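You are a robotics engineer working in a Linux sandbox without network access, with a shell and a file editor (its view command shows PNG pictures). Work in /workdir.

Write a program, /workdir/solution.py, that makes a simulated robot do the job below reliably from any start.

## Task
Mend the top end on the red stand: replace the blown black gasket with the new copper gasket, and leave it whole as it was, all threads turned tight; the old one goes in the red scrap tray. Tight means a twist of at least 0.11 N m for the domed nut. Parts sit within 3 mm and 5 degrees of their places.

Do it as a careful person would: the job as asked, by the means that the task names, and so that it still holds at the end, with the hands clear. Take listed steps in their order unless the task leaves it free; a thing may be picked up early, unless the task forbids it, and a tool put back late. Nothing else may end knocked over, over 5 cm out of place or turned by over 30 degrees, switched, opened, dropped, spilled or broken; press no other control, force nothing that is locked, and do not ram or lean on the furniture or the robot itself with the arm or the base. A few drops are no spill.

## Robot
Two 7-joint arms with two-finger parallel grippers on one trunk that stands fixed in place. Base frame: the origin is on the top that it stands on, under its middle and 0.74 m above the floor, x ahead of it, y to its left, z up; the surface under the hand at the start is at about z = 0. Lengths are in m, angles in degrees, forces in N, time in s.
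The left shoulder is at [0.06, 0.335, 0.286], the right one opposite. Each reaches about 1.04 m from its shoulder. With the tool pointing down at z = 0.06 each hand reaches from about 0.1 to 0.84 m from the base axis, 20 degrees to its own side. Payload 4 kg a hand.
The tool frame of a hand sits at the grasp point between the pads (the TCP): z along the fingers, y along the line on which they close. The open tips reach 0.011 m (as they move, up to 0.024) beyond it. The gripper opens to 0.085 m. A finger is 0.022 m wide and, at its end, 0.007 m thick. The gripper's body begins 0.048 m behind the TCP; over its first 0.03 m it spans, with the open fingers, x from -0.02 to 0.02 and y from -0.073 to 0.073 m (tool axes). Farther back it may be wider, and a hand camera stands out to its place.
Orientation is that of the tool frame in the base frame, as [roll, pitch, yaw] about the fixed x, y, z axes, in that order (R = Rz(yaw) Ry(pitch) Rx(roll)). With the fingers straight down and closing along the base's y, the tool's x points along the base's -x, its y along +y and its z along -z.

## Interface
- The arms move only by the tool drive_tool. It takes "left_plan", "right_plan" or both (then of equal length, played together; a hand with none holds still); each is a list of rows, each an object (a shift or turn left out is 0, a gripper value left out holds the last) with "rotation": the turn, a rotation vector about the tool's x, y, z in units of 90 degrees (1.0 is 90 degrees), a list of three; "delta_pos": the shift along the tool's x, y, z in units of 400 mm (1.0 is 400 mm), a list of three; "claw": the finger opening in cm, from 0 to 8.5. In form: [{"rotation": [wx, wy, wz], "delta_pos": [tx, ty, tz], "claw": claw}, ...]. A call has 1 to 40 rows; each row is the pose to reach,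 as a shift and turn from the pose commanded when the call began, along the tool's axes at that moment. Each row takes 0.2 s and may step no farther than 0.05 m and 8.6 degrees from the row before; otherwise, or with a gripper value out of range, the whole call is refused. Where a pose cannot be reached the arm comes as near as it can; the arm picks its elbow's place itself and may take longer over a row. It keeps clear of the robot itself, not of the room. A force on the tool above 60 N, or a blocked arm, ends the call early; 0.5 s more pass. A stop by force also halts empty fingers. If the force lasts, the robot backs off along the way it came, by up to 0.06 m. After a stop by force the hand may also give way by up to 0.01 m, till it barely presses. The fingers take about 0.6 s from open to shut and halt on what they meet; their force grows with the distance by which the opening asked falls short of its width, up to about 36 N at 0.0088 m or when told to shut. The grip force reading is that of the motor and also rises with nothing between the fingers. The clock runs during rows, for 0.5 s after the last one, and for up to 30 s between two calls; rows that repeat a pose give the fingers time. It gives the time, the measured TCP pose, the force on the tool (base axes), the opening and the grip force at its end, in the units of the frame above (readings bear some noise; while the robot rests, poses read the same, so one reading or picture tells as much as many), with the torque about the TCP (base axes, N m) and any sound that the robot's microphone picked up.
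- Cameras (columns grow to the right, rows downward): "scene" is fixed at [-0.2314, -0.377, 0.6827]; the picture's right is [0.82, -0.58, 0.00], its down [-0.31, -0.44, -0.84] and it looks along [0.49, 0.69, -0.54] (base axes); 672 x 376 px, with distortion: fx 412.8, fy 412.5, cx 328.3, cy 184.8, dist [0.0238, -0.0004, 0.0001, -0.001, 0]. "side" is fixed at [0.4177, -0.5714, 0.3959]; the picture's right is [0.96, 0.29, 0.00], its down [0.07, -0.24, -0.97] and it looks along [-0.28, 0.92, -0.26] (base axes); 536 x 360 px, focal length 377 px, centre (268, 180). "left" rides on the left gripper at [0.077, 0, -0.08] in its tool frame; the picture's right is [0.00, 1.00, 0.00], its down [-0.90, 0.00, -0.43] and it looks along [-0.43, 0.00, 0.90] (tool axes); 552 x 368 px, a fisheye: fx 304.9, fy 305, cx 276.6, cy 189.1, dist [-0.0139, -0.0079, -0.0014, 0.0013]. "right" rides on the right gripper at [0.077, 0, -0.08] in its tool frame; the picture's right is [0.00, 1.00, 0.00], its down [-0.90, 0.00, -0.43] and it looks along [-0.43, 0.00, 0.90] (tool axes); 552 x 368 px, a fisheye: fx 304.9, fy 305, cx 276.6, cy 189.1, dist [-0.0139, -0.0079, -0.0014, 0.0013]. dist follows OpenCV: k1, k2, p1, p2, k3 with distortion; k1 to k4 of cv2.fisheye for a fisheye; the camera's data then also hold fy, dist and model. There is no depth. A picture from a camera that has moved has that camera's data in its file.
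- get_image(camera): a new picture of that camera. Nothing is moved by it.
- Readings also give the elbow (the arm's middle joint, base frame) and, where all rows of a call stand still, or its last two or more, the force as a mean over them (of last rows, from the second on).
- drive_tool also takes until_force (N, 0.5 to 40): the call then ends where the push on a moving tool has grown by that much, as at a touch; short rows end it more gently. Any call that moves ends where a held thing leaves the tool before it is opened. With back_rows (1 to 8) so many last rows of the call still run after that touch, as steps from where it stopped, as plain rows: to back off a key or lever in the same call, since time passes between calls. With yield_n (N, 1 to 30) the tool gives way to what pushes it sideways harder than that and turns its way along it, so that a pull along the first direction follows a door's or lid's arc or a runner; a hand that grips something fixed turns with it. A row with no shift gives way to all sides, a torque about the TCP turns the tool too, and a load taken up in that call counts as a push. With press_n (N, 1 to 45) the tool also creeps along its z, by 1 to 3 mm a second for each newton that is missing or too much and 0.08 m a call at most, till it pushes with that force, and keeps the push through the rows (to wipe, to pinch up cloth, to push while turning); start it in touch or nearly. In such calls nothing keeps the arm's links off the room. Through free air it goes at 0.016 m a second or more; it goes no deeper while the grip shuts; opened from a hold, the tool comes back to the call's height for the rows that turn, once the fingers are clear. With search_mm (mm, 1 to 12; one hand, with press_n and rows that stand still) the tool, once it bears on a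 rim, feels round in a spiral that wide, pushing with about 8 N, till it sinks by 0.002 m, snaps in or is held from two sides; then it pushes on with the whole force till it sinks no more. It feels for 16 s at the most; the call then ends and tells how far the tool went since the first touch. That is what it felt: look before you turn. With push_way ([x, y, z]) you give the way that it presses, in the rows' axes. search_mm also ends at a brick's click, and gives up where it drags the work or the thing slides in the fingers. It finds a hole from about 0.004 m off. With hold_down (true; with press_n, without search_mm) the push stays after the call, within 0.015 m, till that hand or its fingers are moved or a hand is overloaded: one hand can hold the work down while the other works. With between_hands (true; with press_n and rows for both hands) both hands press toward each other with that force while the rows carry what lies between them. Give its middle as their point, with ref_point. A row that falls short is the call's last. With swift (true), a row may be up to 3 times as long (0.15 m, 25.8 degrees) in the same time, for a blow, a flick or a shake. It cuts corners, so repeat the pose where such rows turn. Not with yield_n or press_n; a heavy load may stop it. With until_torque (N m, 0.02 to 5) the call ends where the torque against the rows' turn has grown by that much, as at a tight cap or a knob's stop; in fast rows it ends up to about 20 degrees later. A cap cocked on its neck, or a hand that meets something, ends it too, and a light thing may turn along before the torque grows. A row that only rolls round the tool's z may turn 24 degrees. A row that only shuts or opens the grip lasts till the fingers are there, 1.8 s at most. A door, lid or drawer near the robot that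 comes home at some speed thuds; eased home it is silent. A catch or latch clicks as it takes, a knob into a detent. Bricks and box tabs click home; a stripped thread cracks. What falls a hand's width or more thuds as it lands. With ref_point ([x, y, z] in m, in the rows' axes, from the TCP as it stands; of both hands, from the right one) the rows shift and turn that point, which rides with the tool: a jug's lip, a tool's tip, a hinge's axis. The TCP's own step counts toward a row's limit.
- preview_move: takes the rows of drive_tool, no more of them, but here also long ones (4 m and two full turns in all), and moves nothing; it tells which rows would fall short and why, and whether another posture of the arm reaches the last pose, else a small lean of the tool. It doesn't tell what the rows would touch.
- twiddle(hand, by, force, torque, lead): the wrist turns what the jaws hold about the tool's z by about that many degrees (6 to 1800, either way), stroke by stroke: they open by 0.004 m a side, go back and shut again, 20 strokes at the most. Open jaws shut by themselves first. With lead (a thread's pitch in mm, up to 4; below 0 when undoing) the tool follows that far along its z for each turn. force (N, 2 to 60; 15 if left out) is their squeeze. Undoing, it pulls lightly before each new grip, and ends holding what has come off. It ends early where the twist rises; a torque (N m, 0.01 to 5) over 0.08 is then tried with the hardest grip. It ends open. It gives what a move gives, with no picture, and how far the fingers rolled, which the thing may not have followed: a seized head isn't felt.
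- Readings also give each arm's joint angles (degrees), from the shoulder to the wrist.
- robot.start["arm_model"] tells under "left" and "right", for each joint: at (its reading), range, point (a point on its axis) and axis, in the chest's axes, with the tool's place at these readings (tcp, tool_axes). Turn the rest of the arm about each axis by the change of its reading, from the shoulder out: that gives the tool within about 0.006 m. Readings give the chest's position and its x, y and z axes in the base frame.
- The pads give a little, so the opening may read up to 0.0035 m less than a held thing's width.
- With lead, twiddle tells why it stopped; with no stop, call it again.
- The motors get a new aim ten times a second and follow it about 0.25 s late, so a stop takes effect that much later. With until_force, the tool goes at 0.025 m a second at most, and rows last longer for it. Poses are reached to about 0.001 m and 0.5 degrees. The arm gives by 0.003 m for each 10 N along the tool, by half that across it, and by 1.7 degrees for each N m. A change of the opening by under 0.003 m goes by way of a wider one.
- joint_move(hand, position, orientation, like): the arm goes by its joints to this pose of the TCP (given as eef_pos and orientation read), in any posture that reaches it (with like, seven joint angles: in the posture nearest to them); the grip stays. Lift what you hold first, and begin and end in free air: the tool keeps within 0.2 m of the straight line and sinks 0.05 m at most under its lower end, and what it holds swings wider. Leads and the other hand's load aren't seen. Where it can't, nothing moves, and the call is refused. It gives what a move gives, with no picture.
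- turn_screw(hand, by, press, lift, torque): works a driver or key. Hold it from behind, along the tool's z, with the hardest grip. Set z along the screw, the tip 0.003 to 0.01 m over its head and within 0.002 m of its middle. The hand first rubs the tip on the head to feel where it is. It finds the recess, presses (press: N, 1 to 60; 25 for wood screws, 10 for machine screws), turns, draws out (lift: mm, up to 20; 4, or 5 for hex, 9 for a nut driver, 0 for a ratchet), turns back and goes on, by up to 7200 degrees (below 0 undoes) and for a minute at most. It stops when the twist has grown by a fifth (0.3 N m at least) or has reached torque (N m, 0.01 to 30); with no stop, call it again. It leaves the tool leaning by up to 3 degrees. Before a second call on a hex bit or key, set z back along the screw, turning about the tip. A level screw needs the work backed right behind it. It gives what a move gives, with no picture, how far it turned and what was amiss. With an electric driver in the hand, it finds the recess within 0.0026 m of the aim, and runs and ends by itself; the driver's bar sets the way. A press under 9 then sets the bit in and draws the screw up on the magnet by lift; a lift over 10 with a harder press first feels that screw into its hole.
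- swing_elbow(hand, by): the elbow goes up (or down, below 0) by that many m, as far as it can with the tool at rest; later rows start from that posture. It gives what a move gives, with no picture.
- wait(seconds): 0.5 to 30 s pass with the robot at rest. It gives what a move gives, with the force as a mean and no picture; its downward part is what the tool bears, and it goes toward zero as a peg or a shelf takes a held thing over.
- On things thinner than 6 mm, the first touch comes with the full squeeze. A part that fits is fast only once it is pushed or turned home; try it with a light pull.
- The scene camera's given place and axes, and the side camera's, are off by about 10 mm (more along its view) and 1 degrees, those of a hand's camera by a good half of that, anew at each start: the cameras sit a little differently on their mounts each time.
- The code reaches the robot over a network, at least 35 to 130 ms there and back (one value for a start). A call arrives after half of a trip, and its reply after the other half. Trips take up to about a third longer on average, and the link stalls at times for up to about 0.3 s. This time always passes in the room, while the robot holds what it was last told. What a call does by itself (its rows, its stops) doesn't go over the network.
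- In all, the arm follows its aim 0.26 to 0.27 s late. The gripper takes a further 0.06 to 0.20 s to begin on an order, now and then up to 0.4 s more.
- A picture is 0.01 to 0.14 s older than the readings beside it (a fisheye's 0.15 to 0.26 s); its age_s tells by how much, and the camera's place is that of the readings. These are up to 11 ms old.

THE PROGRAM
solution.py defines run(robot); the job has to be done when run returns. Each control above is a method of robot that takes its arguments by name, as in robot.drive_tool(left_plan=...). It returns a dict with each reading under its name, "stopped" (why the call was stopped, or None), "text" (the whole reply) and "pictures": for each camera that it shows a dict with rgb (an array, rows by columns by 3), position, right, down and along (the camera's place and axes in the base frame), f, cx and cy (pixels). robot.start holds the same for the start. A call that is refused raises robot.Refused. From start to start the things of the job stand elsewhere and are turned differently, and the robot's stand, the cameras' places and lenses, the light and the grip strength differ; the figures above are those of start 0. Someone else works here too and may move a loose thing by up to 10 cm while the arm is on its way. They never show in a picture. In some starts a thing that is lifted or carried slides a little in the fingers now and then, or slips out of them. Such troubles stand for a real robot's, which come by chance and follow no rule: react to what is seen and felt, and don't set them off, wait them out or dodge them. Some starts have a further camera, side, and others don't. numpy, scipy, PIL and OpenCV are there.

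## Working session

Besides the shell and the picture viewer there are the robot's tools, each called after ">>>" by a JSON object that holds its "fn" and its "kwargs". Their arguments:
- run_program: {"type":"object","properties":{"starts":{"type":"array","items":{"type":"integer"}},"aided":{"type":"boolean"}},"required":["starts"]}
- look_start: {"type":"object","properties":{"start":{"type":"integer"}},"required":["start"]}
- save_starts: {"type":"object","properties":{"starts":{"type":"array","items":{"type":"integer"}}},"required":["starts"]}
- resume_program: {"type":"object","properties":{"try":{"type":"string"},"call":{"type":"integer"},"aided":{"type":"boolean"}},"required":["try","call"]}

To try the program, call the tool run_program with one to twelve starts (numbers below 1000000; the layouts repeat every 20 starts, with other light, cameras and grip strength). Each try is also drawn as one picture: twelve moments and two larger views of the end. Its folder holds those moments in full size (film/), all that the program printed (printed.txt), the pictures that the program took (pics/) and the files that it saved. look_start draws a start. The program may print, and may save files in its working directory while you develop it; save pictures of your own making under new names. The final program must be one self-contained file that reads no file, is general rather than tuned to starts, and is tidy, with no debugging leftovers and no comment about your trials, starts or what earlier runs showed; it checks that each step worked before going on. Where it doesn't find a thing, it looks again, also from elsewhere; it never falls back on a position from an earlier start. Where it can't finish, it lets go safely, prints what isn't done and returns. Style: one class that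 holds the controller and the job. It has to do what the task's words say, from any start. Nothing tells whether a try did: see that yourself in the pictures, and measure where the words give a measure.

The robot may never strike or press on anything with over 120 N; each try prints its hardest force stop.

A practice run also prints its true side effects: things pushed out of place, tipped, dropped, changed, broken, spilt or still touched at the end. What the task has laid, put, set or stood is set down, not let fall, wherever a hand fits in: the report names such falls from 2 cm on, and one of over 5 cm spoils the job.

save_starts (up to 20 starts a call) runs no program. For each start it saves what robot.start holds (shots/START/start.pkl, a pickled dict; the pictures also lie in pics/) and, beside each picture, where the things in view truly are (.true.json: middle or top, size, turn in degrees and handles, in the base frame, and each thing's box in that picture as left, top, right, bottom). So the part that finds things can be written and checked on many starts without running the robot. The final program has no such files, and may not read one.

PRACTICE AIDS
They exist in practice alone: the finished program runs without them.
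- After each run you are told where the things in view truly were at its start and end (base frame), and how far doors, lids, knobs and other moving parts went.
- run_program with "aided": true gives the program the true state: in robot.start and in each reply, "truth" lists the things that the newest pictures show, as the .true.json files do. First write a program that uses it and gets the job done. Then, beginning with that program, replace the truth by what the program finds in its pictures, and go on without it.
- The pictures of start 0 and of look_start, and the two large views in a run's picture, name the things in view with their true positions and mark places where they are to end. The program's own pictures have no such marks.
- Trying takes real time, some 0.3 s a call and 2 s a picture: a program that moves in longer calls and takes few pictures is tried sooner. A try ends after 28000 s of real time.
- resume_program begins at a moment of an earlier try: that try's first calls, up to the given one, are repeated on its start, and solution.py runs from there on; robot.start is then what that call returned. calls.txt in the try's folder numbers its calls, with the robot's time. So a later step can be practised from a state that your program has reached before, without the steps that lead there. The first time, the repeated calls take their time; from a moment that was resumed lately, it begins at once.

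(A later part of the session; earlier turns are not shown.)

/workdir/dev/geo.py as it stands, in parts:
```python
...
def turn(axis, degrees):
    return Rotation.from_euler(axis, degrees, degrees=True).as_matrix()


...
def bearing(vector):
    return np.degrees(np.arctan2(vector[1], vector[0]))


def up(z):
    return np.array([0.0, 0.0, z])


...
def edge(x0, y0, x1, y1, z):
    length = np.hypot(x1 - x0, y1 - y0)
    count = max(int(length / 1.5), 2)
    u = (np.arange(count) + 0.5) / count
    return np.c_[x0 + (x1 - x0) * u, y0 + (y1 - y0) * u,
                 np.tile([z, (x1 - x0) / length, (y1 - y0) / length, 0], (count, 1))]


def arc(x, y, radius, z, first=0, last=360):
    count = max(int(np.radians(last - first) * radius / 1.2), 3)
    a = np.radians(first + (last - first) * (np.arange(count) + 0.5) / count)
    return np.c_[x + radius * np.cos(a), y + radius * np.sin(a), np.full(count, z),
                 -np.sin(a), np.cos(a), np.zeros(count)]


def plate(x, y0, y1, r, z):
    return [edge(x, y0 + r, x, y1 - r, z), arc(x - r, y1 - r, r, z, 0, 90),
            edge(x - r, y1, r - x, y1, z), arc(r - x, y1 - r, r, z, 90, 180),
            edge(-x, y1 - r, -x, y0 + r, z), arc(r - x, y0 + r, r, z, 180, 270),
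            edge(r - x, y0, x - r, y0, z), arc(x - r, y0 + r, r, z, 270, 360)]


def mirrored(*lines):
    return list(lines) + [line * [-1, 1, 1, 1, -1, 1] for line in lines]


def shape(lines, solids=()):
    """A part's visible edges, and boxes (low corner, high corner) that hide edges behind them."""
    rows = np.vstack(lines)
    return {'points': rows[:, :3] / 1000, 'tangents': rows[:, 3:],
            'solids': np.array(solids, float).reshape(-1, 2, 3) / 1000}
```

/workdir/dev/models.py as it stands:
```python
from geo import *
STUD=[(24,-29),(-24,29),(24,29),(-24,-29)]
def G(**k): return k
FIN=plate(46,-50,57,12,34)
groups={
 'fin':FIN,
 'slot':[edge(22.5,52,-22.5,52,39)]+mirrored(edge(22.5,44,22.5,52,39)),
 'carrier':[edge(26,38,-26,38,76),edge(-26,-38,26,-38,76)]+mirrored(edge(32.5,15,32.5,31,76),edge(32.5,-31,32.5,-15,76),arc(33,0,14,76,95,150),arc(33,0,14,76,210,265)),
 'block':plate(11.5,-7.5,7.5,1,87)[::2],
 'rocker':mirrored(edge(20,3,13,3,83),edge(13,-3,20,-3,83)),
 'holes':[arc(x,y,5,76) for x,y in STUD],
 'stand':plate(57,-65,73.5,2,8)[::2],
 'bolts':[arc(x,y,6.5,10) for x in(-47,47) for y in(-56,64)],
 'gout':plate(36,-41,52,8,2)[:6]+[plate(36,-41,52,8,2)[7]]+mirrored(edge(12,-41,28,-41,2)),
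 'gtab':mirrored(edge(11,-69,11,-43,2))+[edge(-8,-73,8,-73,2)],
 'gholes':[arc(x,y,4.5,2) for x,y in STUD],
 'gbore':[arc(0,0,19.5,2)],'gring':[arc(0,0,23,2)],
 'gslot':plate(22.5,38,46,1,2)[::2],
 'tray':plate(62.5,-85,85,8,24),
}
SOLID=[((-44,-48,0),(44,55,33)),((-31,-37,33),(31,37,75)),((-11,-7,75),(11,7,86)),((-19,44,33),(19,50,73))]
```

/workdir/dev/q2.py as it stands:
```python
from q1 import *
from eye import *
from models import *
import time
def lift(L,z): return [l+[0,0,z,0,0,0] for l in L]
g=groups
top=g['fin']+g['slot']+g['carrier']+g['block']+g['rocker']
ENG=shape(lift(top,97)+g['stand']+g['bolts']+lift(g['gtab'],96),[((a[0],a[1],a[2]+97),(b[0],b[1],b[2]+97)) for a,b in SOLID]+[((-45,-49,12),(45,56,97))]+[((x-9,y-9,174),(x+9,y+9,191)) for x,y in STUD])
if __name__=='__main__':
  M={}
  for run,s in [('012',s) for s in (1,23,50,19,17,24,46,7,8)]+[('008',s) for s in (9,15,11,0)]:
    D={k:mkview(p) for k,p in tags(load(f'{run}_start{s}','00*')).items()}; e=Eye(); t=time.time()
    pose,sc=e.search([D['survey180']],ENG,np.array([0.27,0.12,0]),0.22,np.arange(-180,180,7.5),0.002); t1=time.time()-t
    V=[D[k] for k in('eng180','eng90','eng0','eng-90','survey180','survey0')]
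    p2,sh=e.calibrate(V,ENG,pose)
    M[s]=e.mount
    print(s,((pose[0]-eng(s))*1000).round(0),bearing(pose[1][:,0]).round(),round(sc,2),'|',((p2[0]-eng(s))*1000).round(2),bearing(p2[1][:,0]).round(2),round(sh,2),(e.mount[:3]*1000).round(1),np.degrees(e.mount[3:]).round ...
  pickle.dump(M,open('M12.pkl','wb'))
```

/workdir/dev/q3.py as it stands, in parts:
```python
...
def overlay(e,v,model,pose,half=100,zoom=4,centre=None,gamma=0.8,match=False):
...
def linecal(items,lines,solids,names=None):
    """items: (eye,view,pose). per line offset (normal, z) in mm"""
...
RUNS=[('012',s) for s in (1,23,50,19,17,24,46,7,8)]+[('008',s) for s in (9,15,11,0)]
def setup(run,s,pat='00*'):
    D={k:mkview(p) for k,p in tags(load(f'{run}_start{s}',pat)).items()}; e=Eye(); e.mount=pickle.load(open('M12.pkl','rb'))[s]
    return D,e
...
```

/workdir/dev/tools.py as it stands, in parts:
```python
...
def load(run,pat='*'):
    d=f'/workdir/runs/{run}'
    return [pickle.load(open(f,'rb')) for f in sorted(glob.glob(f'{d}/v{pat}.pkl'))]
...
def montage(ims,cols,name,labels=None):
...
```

View /workdir/pics/a.png

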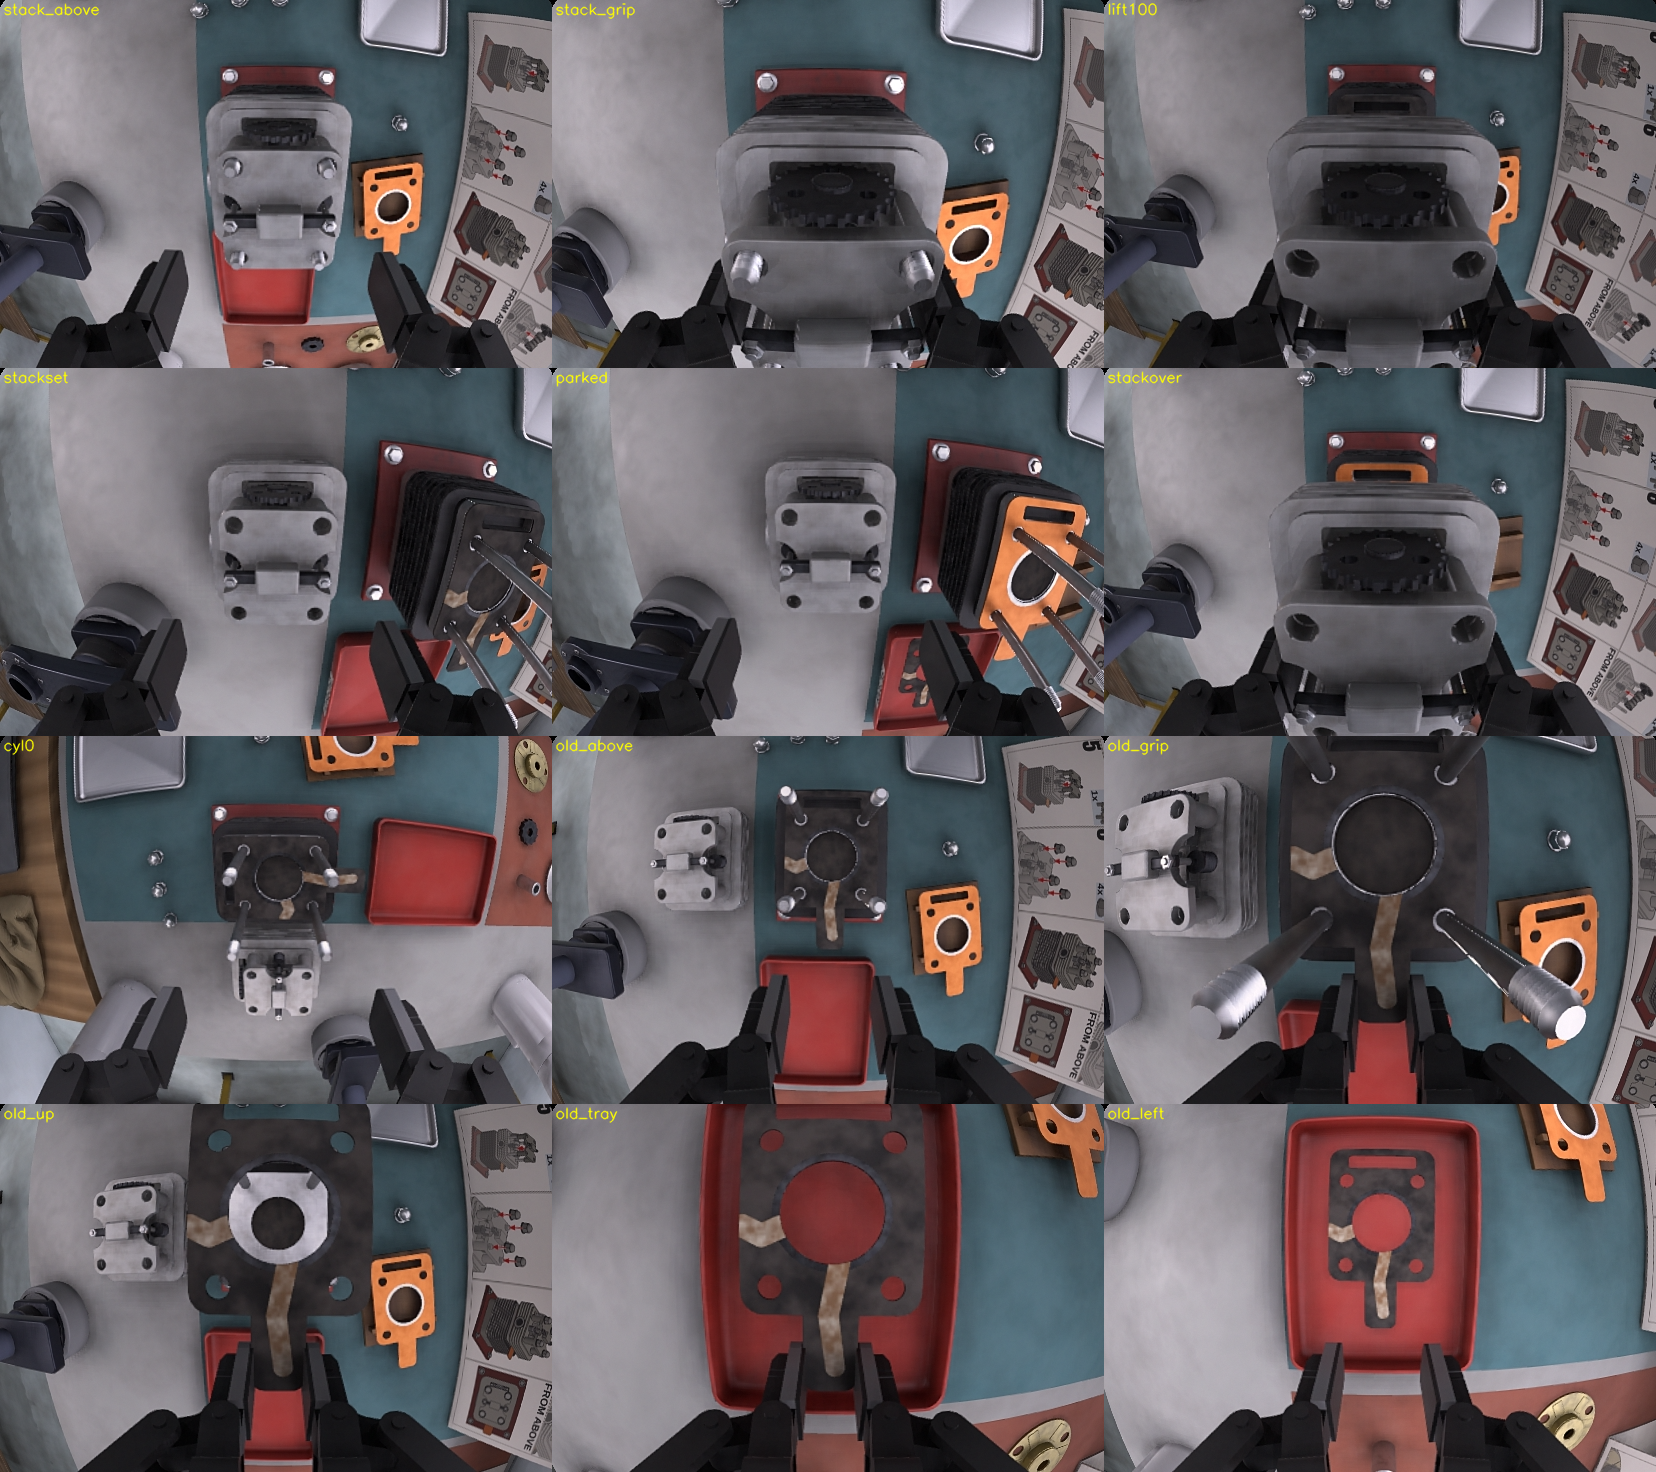

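```bash
cd /workdir/dev; python3 - <<'E'
s=open('models.py').read()
s=s.replace("plate(46,-50,57,12,34)","plate(46,-50,57,14,36)").replace("[edge(22.5,52,-22.5,52,39)]+mirrored(edge(22.5,44,22.5,52,39))","[edge(22.5,46.5,-22.5,46.5,40)]+mirrored(edge(22.5,39,22.5,46.5,40))")
s=s.replace("plate(11.5,-7.5,7.5,1,87)","plate(11.7,-7.2,7.2,1,86.5)").replace("edge(20,3,13,3,83),edge(13,-3,20,-3,83)","edge(20,3.5,13,3.5,83),edge(13,-3.5,20,-3.5,83)").replace("arc(x,y,6.5,10)","arc(x,y,7,8)")
s=s.replace("((-19,44,33),(19,50,73))","((-19,39,33),(19,45,73))")
open('models.py','w').write(s)
E
cat > q4.py <<'E'
from q3 import *
M=pickle.load(open('M12.pkl','rb'));items=[];E={}
for run,s in RUNS:
    D,e=setup(run,s); V=[D[k] for k in('eng180','eng90','eng0','eng-90','survey180','survey0')]
    pose,sh=e.fit(V,ENG,(eng(s),np.eye(3)),(0.0015,0.001,0.0005,0.0005),(1,1,0,0,0,1)+(1,)*6); M[s]=e.mount;E[s]=pose
    print(s,((pose[0]-eng(s))*1000).round(2),round(bearing(pose[1][:,0]),2),round(sh,2),(e.mount[:3]*1000).round(1),np.degrees(e.mount[3:]).round(2))
    items+=[(e,v,pose) for v in V]
m=np.array(list(M.values()));print((m[:,:3]*1000).mean(0),np.degrees(m[:,3:]).mean(0))
pickle.dump(M,open('M12.pkl','wb'));pickle.dump(E,open('E12.pkl','wb'))
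linecal(items,lift(top,97)+g['stand']+g['bolts']+lift(g['gtab'],96),ENG['solids']*1000)
E
python3 q4.py | cut -c1-110
```

```text
1 [-0.42  0.06  0.  ] 0.08 0.87 [0.8 0.1 3.5] [-0.47  0.08  0.16]
23 [1.16 0.01 0.  ] 0.16 0.87 [-1.4 -5.2 -6.1] [-0.26  0.29 -0.84]
50 [0.22 0.78 0.  ] 0.16 0.8 [ 2.8 -0.7  0.2] [-0.8   0.47  0.3 ]
19 [ 0.45 -0.03  0.  ] -0.08 0.82 [-5.4  0.5  1.4] [-0.22  0.38  0.23]
17 [0.28 0.62 0.  ] 0.14 0.86 [-3.   5.4  2.5] [-0.16 -0.07  0.52]
24 [-0.56  0.29  0.  ] -0.1 0.81 [-1.4 -2.3  0.2] [-0.71 -0.23  0.14]
46 [-0.96 -0.25  0.  ] 0.24 0.85 [ 6.1  6.1 -9.9] [-0.52  0.04  0.03]
7 [-0.61 -0.79  0.  ] 0.06 0.84 [-0.5 -0.  -7.6] [-0.14 -0.39 -0.63]
8 [-0.68 -0.4   0.  ] 0.01 0.82 [-3.4  2.  -1.9] [-0.37 -0.06  0.23]
9 [ 0.06 -0.73  0.  ] 0.05 0.87 [-5.5 -6.6 -5.5] [ 0.37 -0.26 -0.41]
15 [ 0.57 -0.07  0.  ] -0.15 0.8 [ 1.  -8.1  9. ] [0.49 0.26 0.25]
11 [0.54 0.39 0.  ] 0.24 0.82 [-2.8 -2.1 -7.4] [-0.95 -0.72  0.13]
0 [ 0.62 -0.12  0.  ] 0.11 0.84 [-2.  -2.4 -6.4] [-0.58 -0.21  0.11]
[-1.12447532 -1.03442155 -2.14580748] [-0.331641   -0.03307803  0.01673814]
0 [46.0, -35.2, 133.0] [46.0, 42.2] n 3052 out -0.14 dz 1.03 w 0.98 in 0.76
1 [46.0, 43.6, 133.0] [32.6, 57.0] n 1101 out -0.29 dz 0.93 w 1.00 in 0.92
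2 [31.2, 57.0, 133.0] [-31.2, 57.0] n 2388 out 0.01 dz -0.32 w 1.00 in 0.95
3 [-32.6, 57.0, 133.0] [-46.0, 43.6] n 1040 out -0.09 dz 0.13 w 0.97 in 0.91
4 [-46.0, 42.2, 133.0] [-46.0, -35.2] n 2719 out -0.13 dz 1.54 w 0.98 in 0.72
5 [-46.0, -36.6, 133.0] [-32.6, -50.0] n 1088 out -0.24 dz 0.96 w 0.99 in 0.88
6 [-31.2, -50.0, 133.0] [31.2, -50.0] n 2589 out -0.08 dz 0.17 w 0.98 in 0.84
7 [32.6, -50.0, 133.0] [46.0, -36.6] n 1096 out -0.13 dz 0.52 w 0.99 in 0.87
8 [21.8, 46.5, 137.0] [-21.8, 46.5] n 424 out 0.30 dz -0.05 w 1.00 in 0.97
9 [22.5, 39.8, 137.0] [22.5, 45.8] n 91 out 0.10 dz 1.03 w 1.00 in 0.95
10 [-22.5, 39.8, 137.0] [-22.5, 45.8] n 64 out 0.40 dz 0.99 w 1.00 in 0.88
11 [25.2, 38.0, 173.0] [-25.2, 38.0] n 1541 out -0.02 dz -0.14 w 0.99 in 0.91
12 [-25.2, -38.0, 173.0] [25.2, -38.0] n 1707 out -0.10 dz 0.30 w 0.93 in 0.62
13 [32.5, 15.8, 173.0] [32.5, 30.2] n 250 out 0.37 dz 0.29 w 0.95 in 0.66
14 [32.5, -30.2, 173.0] [32.5, -15.8] n 232 out 0.31 dz 0.15 w 0.89 in 0.56
15 [31.2, 13.9, 173.0] [21.2, 7.5] n 858 out -0.43 dz -0.19 w 0.98 in 0.70
16 [21.2, -7.5, 173.0] [31.2, -13.9] n 850 out -0.28 dz -0.03 w 0.98 in 0.70
17 [-32.5, 15.8, 173.0] [-32.5, 30.2] n 195 out 0.25 dz -0.06 w 0.89 in 0.62
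18 [-32.5, -30.2, 173.0] [-32.5, -15.8] n 175 out 0.47 dz -0.16 w 0.87 in 0.63
19 [-31.2, 13.9, 173.0] [-21.2, 7.5] n 841 out -0.24 dz -0.09 w 0.96 in 0.69
20 [-21.2, -7.5, 173.0] [-31.2, -13.9] n 839 out -0.32 dz 0.05 w 0.98 in 0.78
21 [11.7, -5.4, 183.5] [11.7, 5.4] n 616 out 0.14 dz 0.36 w 0.99 in 0.85
22 [9.9, 7.2, 183.5] [-9.9, 7.2] n 1078 out -0.22 dz -0.70 w 1.00 in 0.91
23 [-11.7, 5.4, 183.5] [-11.7, -5.4] n 616 out -0.10 dz 1.16 w 1.00 in 0.74
24 [-9.9, -7.2, 183.5] [9.9, -7.2] n 1078 out -0.26 dz -0.31 w 1.00 in 0.72
25 [19.1, 3.5, 180.0] [13.9, 3.5] n 312 out 0.34 dz -1.02 w 1.00 in 0.76
26 [13.9, -3.5, 180.0] [19.1, -3.5] n 312 out 0.21 dz -1.35 w 0.99 in 0.79
27 [-19.1, 3.5, 180.0] [-13.9, 3.5] n 308 out 0.34 dz -0.90 w 1.00 in 0.81
28 [-13.9, -3.5, 180.0] [-19.1, -3.5] n 308 out 0.22 dz -1.67 w 1.00 in 0.79
29 [57.0, -62.2, 8.0] [57.0, 70.7] n 2768 out 0.01 dz -2.10 w 1.00 in 0.63
30 [54.2, 73.5, 8.0] [-54.2, 73.5] n 1652 out 0.01 dz 3.95 w 0.99 in 0.72
31 [-57.0, 70.7, 8.0] [-57.0, -62.2] n 2739 out 0.45 dz -3.29 w 0.99 in 0.62
32 [-54.2, -65.0, 8.0] [54.2, -65.0] n 3180 out 0.67 dz 1.81 w 0.94 in 0.56
33 [-40.0, -55.4, 8.0] [-40.0, -56.6] n 1561 out 0.11 dz 0.99 w 0.99 in 0.51
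34 [-40.0, 64.6, 8.0] [-40.0, 63.4] n 1032 out 0.04 dz -1.21 w 1.00 in 0.57
35 [54.0, -55.4, 8.0] [54.0, -56.6] n 1618 out 0.61 dz 1.29 w 0.99 in 0.54
36 [54.0, 64.6, 8.0] [54.0, 63.4] n 1263 out 0.14 dz -0.97 w 1.00 in 0.52
37 [11.0, -68.2, 98.0] [11.0, -43.8] n 740 out -0.08 dz 0.33 w 0.92 in 0.80
38 [-11.0, -68.2, 98.0] [-11.0, -43.8] n 743 out 0.05 dz 0.26 w 0.95 in 0.83
39 [-7.2, -73.0, 98.0] [7.2, -73.0] n 680 out -0.27 dz 0.43 w 0.92 in 0.81
```

```bash
cd /workdir/dev; python3 - <<'E'
s=open('models.py').read()
s=s.replace("edge(32.5,15,32.5,31,76),edge(32.5,-31,32.5,-15,76),arc(33,0,14,76,95,150),arc(33,0,14,76,210,265)","edge(32.8,15,32.8,31,76),edge(32.8,-31,32.8,-15,76),arc(33,0,13.7,76,95,150),arc(33,0,13.7,76,210,265)")
s=s.replace("plate(11.7,-7.2,7.2,1,86.5)","plate(11.7,-7,7,1,86.5)").replace("edge(20,3.5,13,3.5,83),edge(13,-3.5,20,-3.5,83)","edge(20,3.8,13,3.8,82),edge(13,-3.8,20,-3.8,82)").replace("plate(46,-50,57,14,36)","plate(45.9,-50,57,14,36.5)").replace("46.5","46.8")
open('models.py','w').write(s)
E
cat > q5.py <<'E'
from q3 import *
EP=pickle.load(open('E12.pkl','rb'))
SL=top+g['holes']
STACK=shape(SL,SOLID)
def tr(v,name):
    for x in v['truth'] or []:
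        if x['name']==name: return x
if __name__=='__main__':
  items=[];ims=[]
  for s in (1,23,50,19,17,24,46):
    D,e=setup('012',s,'*'); print('start',s)
    for k in ('stack_above','stack_grip','lift100','stacklow','stackset','parked','regrip','stackover','stackin'):
        if k not in D: continue
        v=D[k]; c=tr(v,'rocker carrier')
        if not c: continue
        P=np.array(c['centre'])-up(0.065)
        pose,sh=e.fit([v],STACK,(P,turn('z',c['yaw']+90)),free=(1,1,1,0,0,1))
        items.append((e,v,pose))
        if s in (1,23,50): print('  ',k,'vs truth',((pose[0]-P)*1000).round(1),round(bearing(pose[1][:,0])-c['yaw']-90,1),'rel tcp',((pose[0]-v['tool'][0])*1000).round(1),round(sh,2))
        if s==23 and k in('stack_above','stack_grip','parked','stackover'): ims.append(overlay(e,v,STACK,pose,150,2.6))
  montage(ims,2,'a'); linecal(items,SL,SOLID)
E
python3 q5.py | cut -c1-110
```

```text
start 1
   stack_above vs truth [-1.4  0.5  0.4] -0.7 rel tcp [   0.4   -0.7 -138.6] 0.77
   stack_grip vs truth [-1.2  1.   0.5] 0.4 rel tcp [ -0.2  -0.5 -59.2] 0.66
   lift100 vs truth [-0.3  0.9  0.7] -0.2 rel tcp [ -0.7  -0.3 -58.9] 0.78
   stacklow vs truth [-0.3  1.2  0.6] 0.0 rel tcp [ -0.5  -0.6 -59.1] 0.68
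   stackset vs truth [-0.2  0.6  0.1] 0.3 rel tcp [   0.5   -0.7 -147.5] 0.91
   parked vs truth [ 0.1  0.5 -0.2] 0.3 rel tcp [  -0.9   -1.4 -160. ] 0.93
   regrip vs truth [-0.9  0.6  0.2] 0.3 rel tcp [ -0.5  -0.3 -59.4] 0.68
   stackover vs truth [-0.9  1.5  0.5] 0.1 rel tcp [ -0.8  -0.2 -59.1] 0.67
   stackin vs truth [-1.   0.7  1.2] 0.1 rel tcp [ -0.5  -0.2 -59.3] 0.65
start 23
   stack_above vs truth [0.4 0.4 0.5] -0.5 rel tcp [   1.7   -1.5 -137. ] 0.82
   stack_grip vs truth [0.1 0.9 0.4] -0.5 rel tcp [  0.7  -1.2 -59.2] 0.75
   lift100 vs truth [0.4 1.3 0.8] -0.1 rel tcp [  1.   -0.9 -58.9] 0.8
   stacklow vs truth [-0.2  0.9  0.2] -0.5 rel tcp [  0.8  -1.1 -62.2] 0.64
   stackset vs truth [ 0.7 -0.   0.1] 0.3 rel tcp [   0.3   -0.8 -148.1] 0.93
   parked vs truth [ 1.   0.1 -0.2] 0.3 rel tcp [ 6.000e-01 -1.000e-01 -1.608e+02] 0.95
   regrip vs truth [0.3 1.8 0.2] 0.2 rel tcp [  1.2   0.1 -59.7] 0.69
   stackover vs truth [1.1 1.5 0.9] -0.1 rel tcp [  1.1   0.2 -60.1] 0.8
   stackin vs truth [0.8 1.7 0.3] -0.3 rel tcp [  1.2  -0.1 -59.9] 0.78
start 50
   stack_above vs truth [-0.4  0.9  0.2] 0.2 rel tcp [   0.9   -0.6 -138.1] 0.75
   stack_grip vs truth [0.9 1.4 0.5] 0.4 rel tcp [  1.9  -0.3 -59.4] 0.57
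   lift100 vs truth [ 0.9  1.1 -0.1] 0.3 rel tcp [  1.5  -0.5 -60.1] 0.62
   stacklow vs truth [ 1.1  1.3 -0. ] 0.2 rel tcp [  1.7  -0.6 -59.9] 0.66
   stackset vs truth [-0.1  1.1 -0.2] 0.3 rel tcp [   0.8   -0.7 -148.1] 0.84
   parked vs truth [-0.8  1.2 -1.3] 0.4 rel tcp [   0.9   -0.6 -160.1] 0.82
   regrip vs truth [ 1.4  1.8 -0.5] 0.3 rel tcp [  1.6   0.2 -59.8] 0.68
   stackover vs truth [ 1.2  1.7 -0.1] 0.4 rel tcp [  2.    0.1 -59.6] 0.58
   stackin vs truth [ 1.5  1.8 -0. ] 0.3 rel tcp [  1.9   0.2 -59.5] 0.63
start 19
start 17
start 24
start 46
0 [45.9, -35.2, 36.5] [45.9, 42.2] n 1400 out -0.04 dz -0.09 w 1.00 in 0.87
1 [45.9, 43.6, 36.5] [32.5, 57.0] n 846 out -0.17 dz 0.10 w 1.00 in 0.76
2 [31.1, 57.0, 36.5] [-31.1, 57.0] n 1974 out -0.04 dz 0.31 w 1.00 in 0.75
3 [-32.5, 57.0, 36.5] [-45.9, 43.6] n 846 out -0.12 dz 0.36 w 0.98 in 0.73
4 [-45.9, 42.2, 36.5] [-45.9, -35.2] n 1403 out 0.13 dz -0.24 w 0.96 in 0.75
5 [-45.9, -36.6, 36.5] [-32.5, -50.0] n 204 out -0.08 dz 0.45 w 0.89 in 0.68
6 none
7 [32.5, -50.0, 36.5] [45.9, -36.6] n 204 out -0.61 dz 1.37 w 0.90 in 0.73
8 [21.8, 46.8, 40.0] [-21.8, 46.8] n 1410 out 0.38 dz 0.69 w 1.00 in 0.84
9 [22.5, 39.8, 40.0] [22.5, 46.0] n 225 out 0.28 dz 0.65 w 1.00 in 0.74
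10 [-22.5, 39.8, 40.0] [-22.5, 46.0] n 230 out 0.36 dz 1.15 w 1.00 in 0.66
11 [25.2, 38.0, 76.0] [-25.2, 38.0] n 1598 out -0.03 dz -0.02 w 1.00 in 0.91
12 [-25.2, -38.0, 76.0] [25.2, -38.0] n 615 out -2.04 dz 2.49 w 0.91 in 0.89
13 [32.8, 15.8, 76.0] [32.8, 30.2] n 466 out 0.28 dz -0.07 w 0.99 in 0.50
14 [32.8, -30.2, 76.0] [32.8, -15.8] n 301 out 0.88 dz -1.03 w 0.96 in 0.35
15 [31.2, 13.6, 76.0] [21.5, 7.4] n 465 out -0.38 dz -0.32 w 0.99 in 0.54
16 [21.5, -7.4, 76.0] [31.2, -13.6] n 452 out -0.58 dz 0.48 w 0.91 in 0.47
17 [-32.8, 15.8, 76.0] [-32.8, 30.2] n 462 out -0.35 dz 0.75 w 0.97 in 0.62
18 [-32.8, -30.2, 76.0] [-32.8, -15.8] n 354 out -0.21 dz 0.60 w 0.95 in 0.49
19 [-31.2, 13.6, 76.0] [-21.5, 7.4] n 467 out 0.00 dz -0.09 w 0.98 in 0.64
20 [-21.5, -7.4, 76.0] [-31.2, -13.6] n 464 out -0.29 dz 0.53 w 0.82 in 0.44
21 [11.7, -5.2, 86.5] [11.7, 5.2] n 357 out 0.27 dz 0.53 w 0.99 in 0.48
22 [9.9, 7.0, 86.5] [-9.9, 7.0] n 658 out 0.79 dz 1.56 w 0.97 in 0.51
23 [-11.7, 5.2, 86.5] [-11.7, -5.2] n 351 out 0.00 dz 0.88 w 0.96 in 0.57
24 [-9.9, -7.0, 86.5] [9.9, -7.0] n 434 out -0.62 dz 1.87 w 0.92 in 0.63
25 [19.1, 3.8, 82.0] [13.9, 3.8] n 188 out 1.02 dz 0.35 w 0.76 in 0.31
26 [13.9, -3.8, 82.0] [19.1, -3.8] n 188 out -0.93 dz 2.06 w 0.99 in 0.71
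27 [-19.1, 3.8, 82.0] [-13.9, 3.8] n 188 out 0.10 dz -1.36 w 0.77 in 0.45
28 [-13.9, -3.8, 82.0] [-19.1, -3.8] n 188 out -0.97 dz 2.02 w 1.00 in 0.70
29 [29.0, -28.4, 76.0] [29.0, -29.6] n 728 out -0.07 dz 0.31 w 0.98 in 0.66
30 [-19.0, 29.6, 76.0] [-19.0, 28.4] n 1222 out 0.01 dz -0.18 w 0.99 in 0.56
31 [29.0, 29.6, 76.0] [29.0, 28.4] n 1222 out -0.02 dz -0.10 w 1.00 in 0.45
32 [-19.0, -28.4, 76.0] [-19.0, -29.6] n 726 out -0.17 dz 0.25 w 0.95 in 0.65
```

View /workdir/pics/a.png

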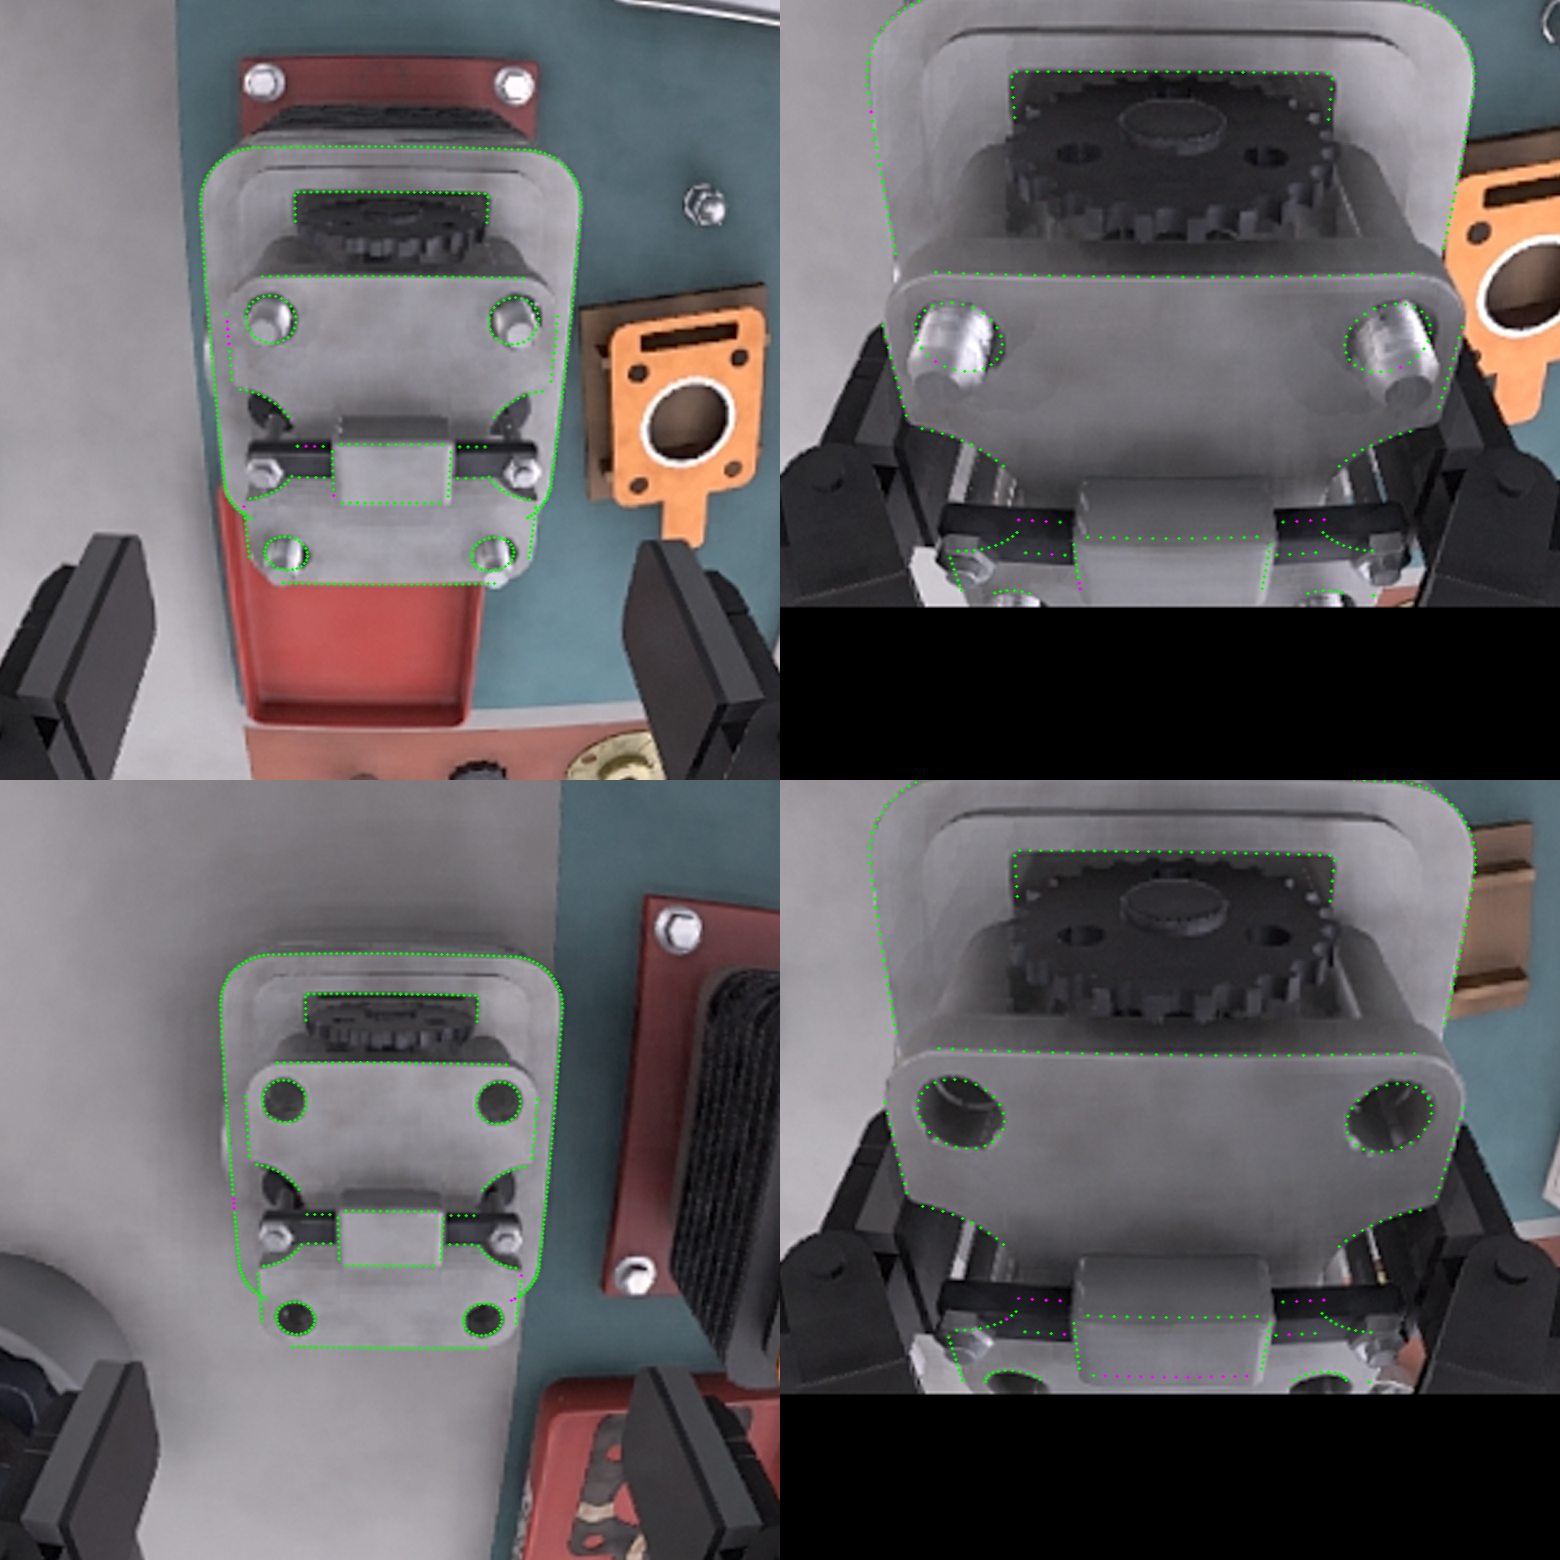

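```bash
cd /workdir/dev; cat > q6.py <<'E'
from q5 import *
GL=g['gout']+g['gtab']+g['gholes']+g['gbore']+g['gslot']
GAS=shape(GL); NEW=shape(GL+g['gring'])
def gtrue(x):
    R=turn('z',x['yaw']+90); return np.array(x['centre'])+R@[0,0.0105,-0.001],R
if __name__=='__main__':
  items=[];ims=[]
  for s in (1,23,50,19,17,24,46):
    D,e=setup('012',s,'*'); print('start',s)
    for k in ('old_above','old_grip','old_up','old_tray','old_left','new_above','new_grip','new_up','new_over','new_in','new_above2'):
        if k not in D: continue
        v=D[k]; c=tr(v,'new copper gasket' if 'new' in k else 'blown black gasket')
        if not c: continue
        P,R=gtrue(c); m=NEW if 'new' in k else GAS
        pose,sh=e.fit([v],m,(P,R),free=(1,1,1,1,1,1))
        if 'new' in k: items.append((e,v,pose))
        if s in (1,23,50,17): print('  ',k,'vs truth',((pose[0]-P)*1000).round(1),Rotation.from_matrix(pose[1]@R.T).as_rotvec(degrees=True).round(1),c.get('tilt'),'rel tcp',((pose[0]-v['tool'][0])@turn('z',bearing(v['tool'][1][:,0]))*1000).round(1),round(sh,2))
        if s==23 and k in('old_tray','new_above','new_over','new_above2'): ims.append(overlay(e,v,m,pose,150 if k in('old_tray','new_over') else 75,2.6 if k in('old_tray','new_over') else 5.2))
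  montage(ims,2,'a'); linecal(items,GL+g['gring'],[])
E
python3 q6.py | cut -c1-130
```

```text
start 1
   old_above vs truth [-0.5  0.5  0.2] [-1.  -1.   0.2] 0 rel tcp [  71.2   -0.5 -133.5] 0.78
   old_grip vs truth [-0.9  0.7 -1.4] [-1.6 -2.3  0.1] 0 rel tcp [ 71.3   1.1 -16.3] 0.67
   old_up vs truth [-0.2  0.8  0.3] [-0.3 -0.6  0.2] 0 rel tcp [ 71.4   0.9 -14.8] 0.73
   old_tray vs truth [-0.1  0.6  0.3] [-0.1 -0.1  0. ] 0 rel tcp [ 71.2   0.9 -14.7] 0.76
   old_left vs truth [-0.1  0.1 -0.5] [-0.4 -0.4 -0.1] 0 rel tcp [  70.7   -0.2 -106.7] 0.89
   new_above vs truth [-0.4  0.3  0.7] [-0.7  0.1  0.2] 0 rel tcp [ 70.5   0.9 -86.8] 0.89
   new_grip vs truth [-0.7  0.4  0.4] [-0.1 -0.3  0.3] 0 rel tcp [ 70.3   1.3 -17.3] 0.7
   new_up vs truth [-0.1  0.6  0.2] [-0.  -0.2  0.3] 0 rel tcp [ 70.6   1.1 -17.4] 0.64
   new_over vs truth [-0.7  0.9  0.2] [ 0.1 -0.6  0.5] 0 rel tcp [ 70.8   1.1 -17.5] 0.79
   new_in vs truth [-1.1  1.3  0.7] [ 0.1 -0.8  0.6] 0 rel tcp [ 70.7   1.2 -17.5] 0.81
   new_above2 vs truth [-0.8  0.1  1.6] [-1.6  0.3  0.4] 0 rel tcp [  79.7    0.6 -146.6] 0.84
start 23
   old_above vs truth [ 0.6  0.  -1.1] [ 7.6 -4.1 -0.1] 0 rel tcp [  70.1   -1.2 -135.2] 0.77
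   old_grip vs truth [ 0.6  0.8 -0.3] [-1.1 -0.9  0.1] 0 rel tcp [ 69.8  -0.5 -14.9] 0.75
   old_up vs truth [0.8 0.7 0.2] [-0.6 -0.6  0.1] 0 rel tcp [ 69.5  -0.7 -15. ] 0.87
   old_tray vs truth [0.4 1.3 0.2] [-0.6 -0.7  0. ] 0 rel tcp [ 69.7  -0.6 -14.4] 0.86
   old_left vs truth [ 1.2  0.9 -0.4] [-0.7 -0.9 -0.1] 0 rel tcp [  69.6   -0.2 -105.7] 0.92
   new_above vs truth [1.2 1.1 0.1] [-0.6 -0.1 -0.1] 0 rel tcp [ 70.9  -0.9 -87.2] 0.89
   new_grip vs truth [1.  0.7 0.3] [-0.2 -0.1  0.3] 0 rel tcp [ 71.3  -1.6 -17.5] 0.73
   new_up vs truth [ 0.1  1.2 -0. ] [-0.2 -0.2  0.3] 0 rel tcp [ 71.4  -1.3 -17.6] 0.69
   new_over vs truth [0.6 1.4 0.3] [-0.3  0.1  0.4] 0 rel tcp [ 71.3  -1.7 -17.3] 0.82
   new_in vs truth [0.4 1.2 0.3] [-0.3  0.   0.4] 0 rel tcp [ 71.4  -1.2 -17.8] 0.79
   new_above2 vs truth [ 1.1  0.3 -0.2] [-0.8  1.1  0.1] 0 rel tcp [  79.    -1.5 -179.5] 0.85
start 50
   old_above vs truth [0.3 1.4 0.2] [-1.4 -0.8  0.2] 0 rel tcp [  72.   -1. -135.] 0.71
   old_grip vs truth [ 0.7  1.  -3.3] [-2.3 -3.6  0.1] 0 rel tcp [ 70.7  -0.8 -18.2] 0.61
   old_up vs truth [ 1.2  0.6 -0.9] [ 0.1 -0.  -0. ] 0 rel tcp [ 70.2  -0.7 -15.9] 0.74
   old_tray vs truth [ 0.8  1.1 -0.4] [ 0.   1.  -0.1] 0 rel tcp [ 70.7  -0.4 -16. ] 0.7
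   old_left vs truth [ 1.1  0.9 -1.5] [-0.7  0.3  0. ] 0 rel tcp [  70.1   -0.7 -107.6] 0.83
   new_above vs truth [ 0.1  1.  -0.1] [-0.2 -0.2 -0. ] 0 rel tcp [ 70.7  -0.1 -87.6] 0.89
   new_grip vs truth [ 0.3  1.  -0.2] [ 0.3 -0.2 -0. ] 0 rel tcp [ 70.4  -0.7 -17.8] 0.84
   new_up vs truth [ 0.5  1.4 -0.5] [ 0.4  0.  -0.1] 0 rel tcp [ 70.8  -0.7 -18.1] 0.76
   new_over vs truth [0.3 1.5 0.1] [ 0.3 -0.7  0.6] 0 rel tcp [ 70.4  -0.6 -17.7] 0.86
   new_in vs truth [ 0.5  1.6 -0.6] [ 0.3 -0.6  0.5] 0 rel tcp [ 70.7  -0.7 -18.1] 0.77
   new_above2 vs truth [1.  0.4 1.7] [-1.5  0.9 -0.1] 0 rel tcp [  80.2   -0.8 -146.5] 0.78
start 19
start 17
   old_above vs truth [ 0.4  1.6 -0.5] [ 1.   1.2 -0.2] 0 rel tcp [ 7.060e+01 -1.000e-01 -1.356e+02] 0.77
   old_grip vs truth [ 0.8  1.4 -0.2] [-0.5  3.6  0.2] 0 rel tcp [ 71.2  -0.3 -15.3] 0.7
   old_up vs truth [0.1 1.1 0.1] [ 0.2 -0.1  0.1] 0 rel tcp [ 70.9   0.3 -15.6] 0.77
start 24
start 46
0 [36.0, -32.2, 2.0] [36.0, 43.2] n 870 out 0.10 dz -0.42 w 0.99 in 0.96
1 [36.0, 44.6, 2.0] [28.6, 52.0] n 64 out -0.16 dz -0.41 w 0.99 in 0.75
2 [27.2, 52.0, 2.0] [-27.2, 52.0] n 222 out -0.56 dz 1.20 w 1.00 in 1.00
3 [-28.6, 52.0, 2.0] [-36.0, 44.6] n 60 out 0.30 dz -1.90 w 0.88 in 0.72
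4 [-36.0, 43.2, 2.0] [-36.0, -32.2] n 871 out 0.09 dz -0.38 w 1.00 in 0.98
5 [-36.0, -33.6, 2.0] [-28.6, -41.0] n 180 out -1.38 dz 0.79 w 1.00 in 0.73
6 [28.6, -41.0, 2.0] [36.0, -33.6] n 180 out -1.41 dz 0.71 w 1.00 in 0.72
7 [12.8, -41.0, 2.0] [27.2, -41.0] n 180 out -1.00 dz -0.15 w 1.00 in 0.96
8 [-12.8, -41.0, 2.0] [-27.2, -41.0] n 180 out -0.89 dz -0.58 w 1.00 in 0.92
9 [11.0, -68.2, 2.0] [11.0, -43.8] n 186 out 0.14 dz -1.65 w 1.00 in 0.98
10 [-11.0, -68.2, 2.0] [-11.0, -43.8] n 185 out 0.04 dz -0.68 w 0.99 in 0.97
11 [-7.2, -73.0, 2.0] [7.2, -73.0] n 180 out -0.39 dz 0.65 w 1.00 in 0.92
12 [28.5, -28.4, 2.0] [28.5, -29.6] n 414 out 0.32 dz 0.14 w 1.00 in 0.81
13 [-19.5, 29.6, 2.0] [-19.5, 28.4] n 397 out 0.29 dz -0.10 w 0.98 in 0.78
14 [28.5, 29.6, 2.0] [28.5, 28.4] n 389 out 0.28 dz -0.16 w 0.98 in 0.79
15 [-19.5, -28.4, 2.0] [-19.5, -29.6] n 414 out 0.28 dz 0.13 w 1.00 in 0.74
16 [19.5, 0.6, 2.0] [19.5, -0.6] n 1836 out 0.38 dz 0.23 w 1.00 in 0.70
17 [22.5, 39.8, 2.0] [22.5, 44.2] n 36 out 0.07 dz 2.68 w 1.00 in 0.94
18 [20.7, 46.0, 2.0] [-20.7, 46.0] n 168 out 0.64 dz 0.66 w 1.00 in 0.99
19 [-22.5, 44.2, 2.0] [-22.5, 39.8] n 32 out -0.87 dz 7.71 w 1.00 in 0.84
20 [-20.7, 38.0, 2.0] [20.7, 38.0] n 280 out -0.09 dz -0.34 w 1.00 in 1.00
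21 [23.0, 0.6, 2.0] [23.0, -0.6] n 2160 out 0.02 dz -0.03 w 1.00 in 1.00
```

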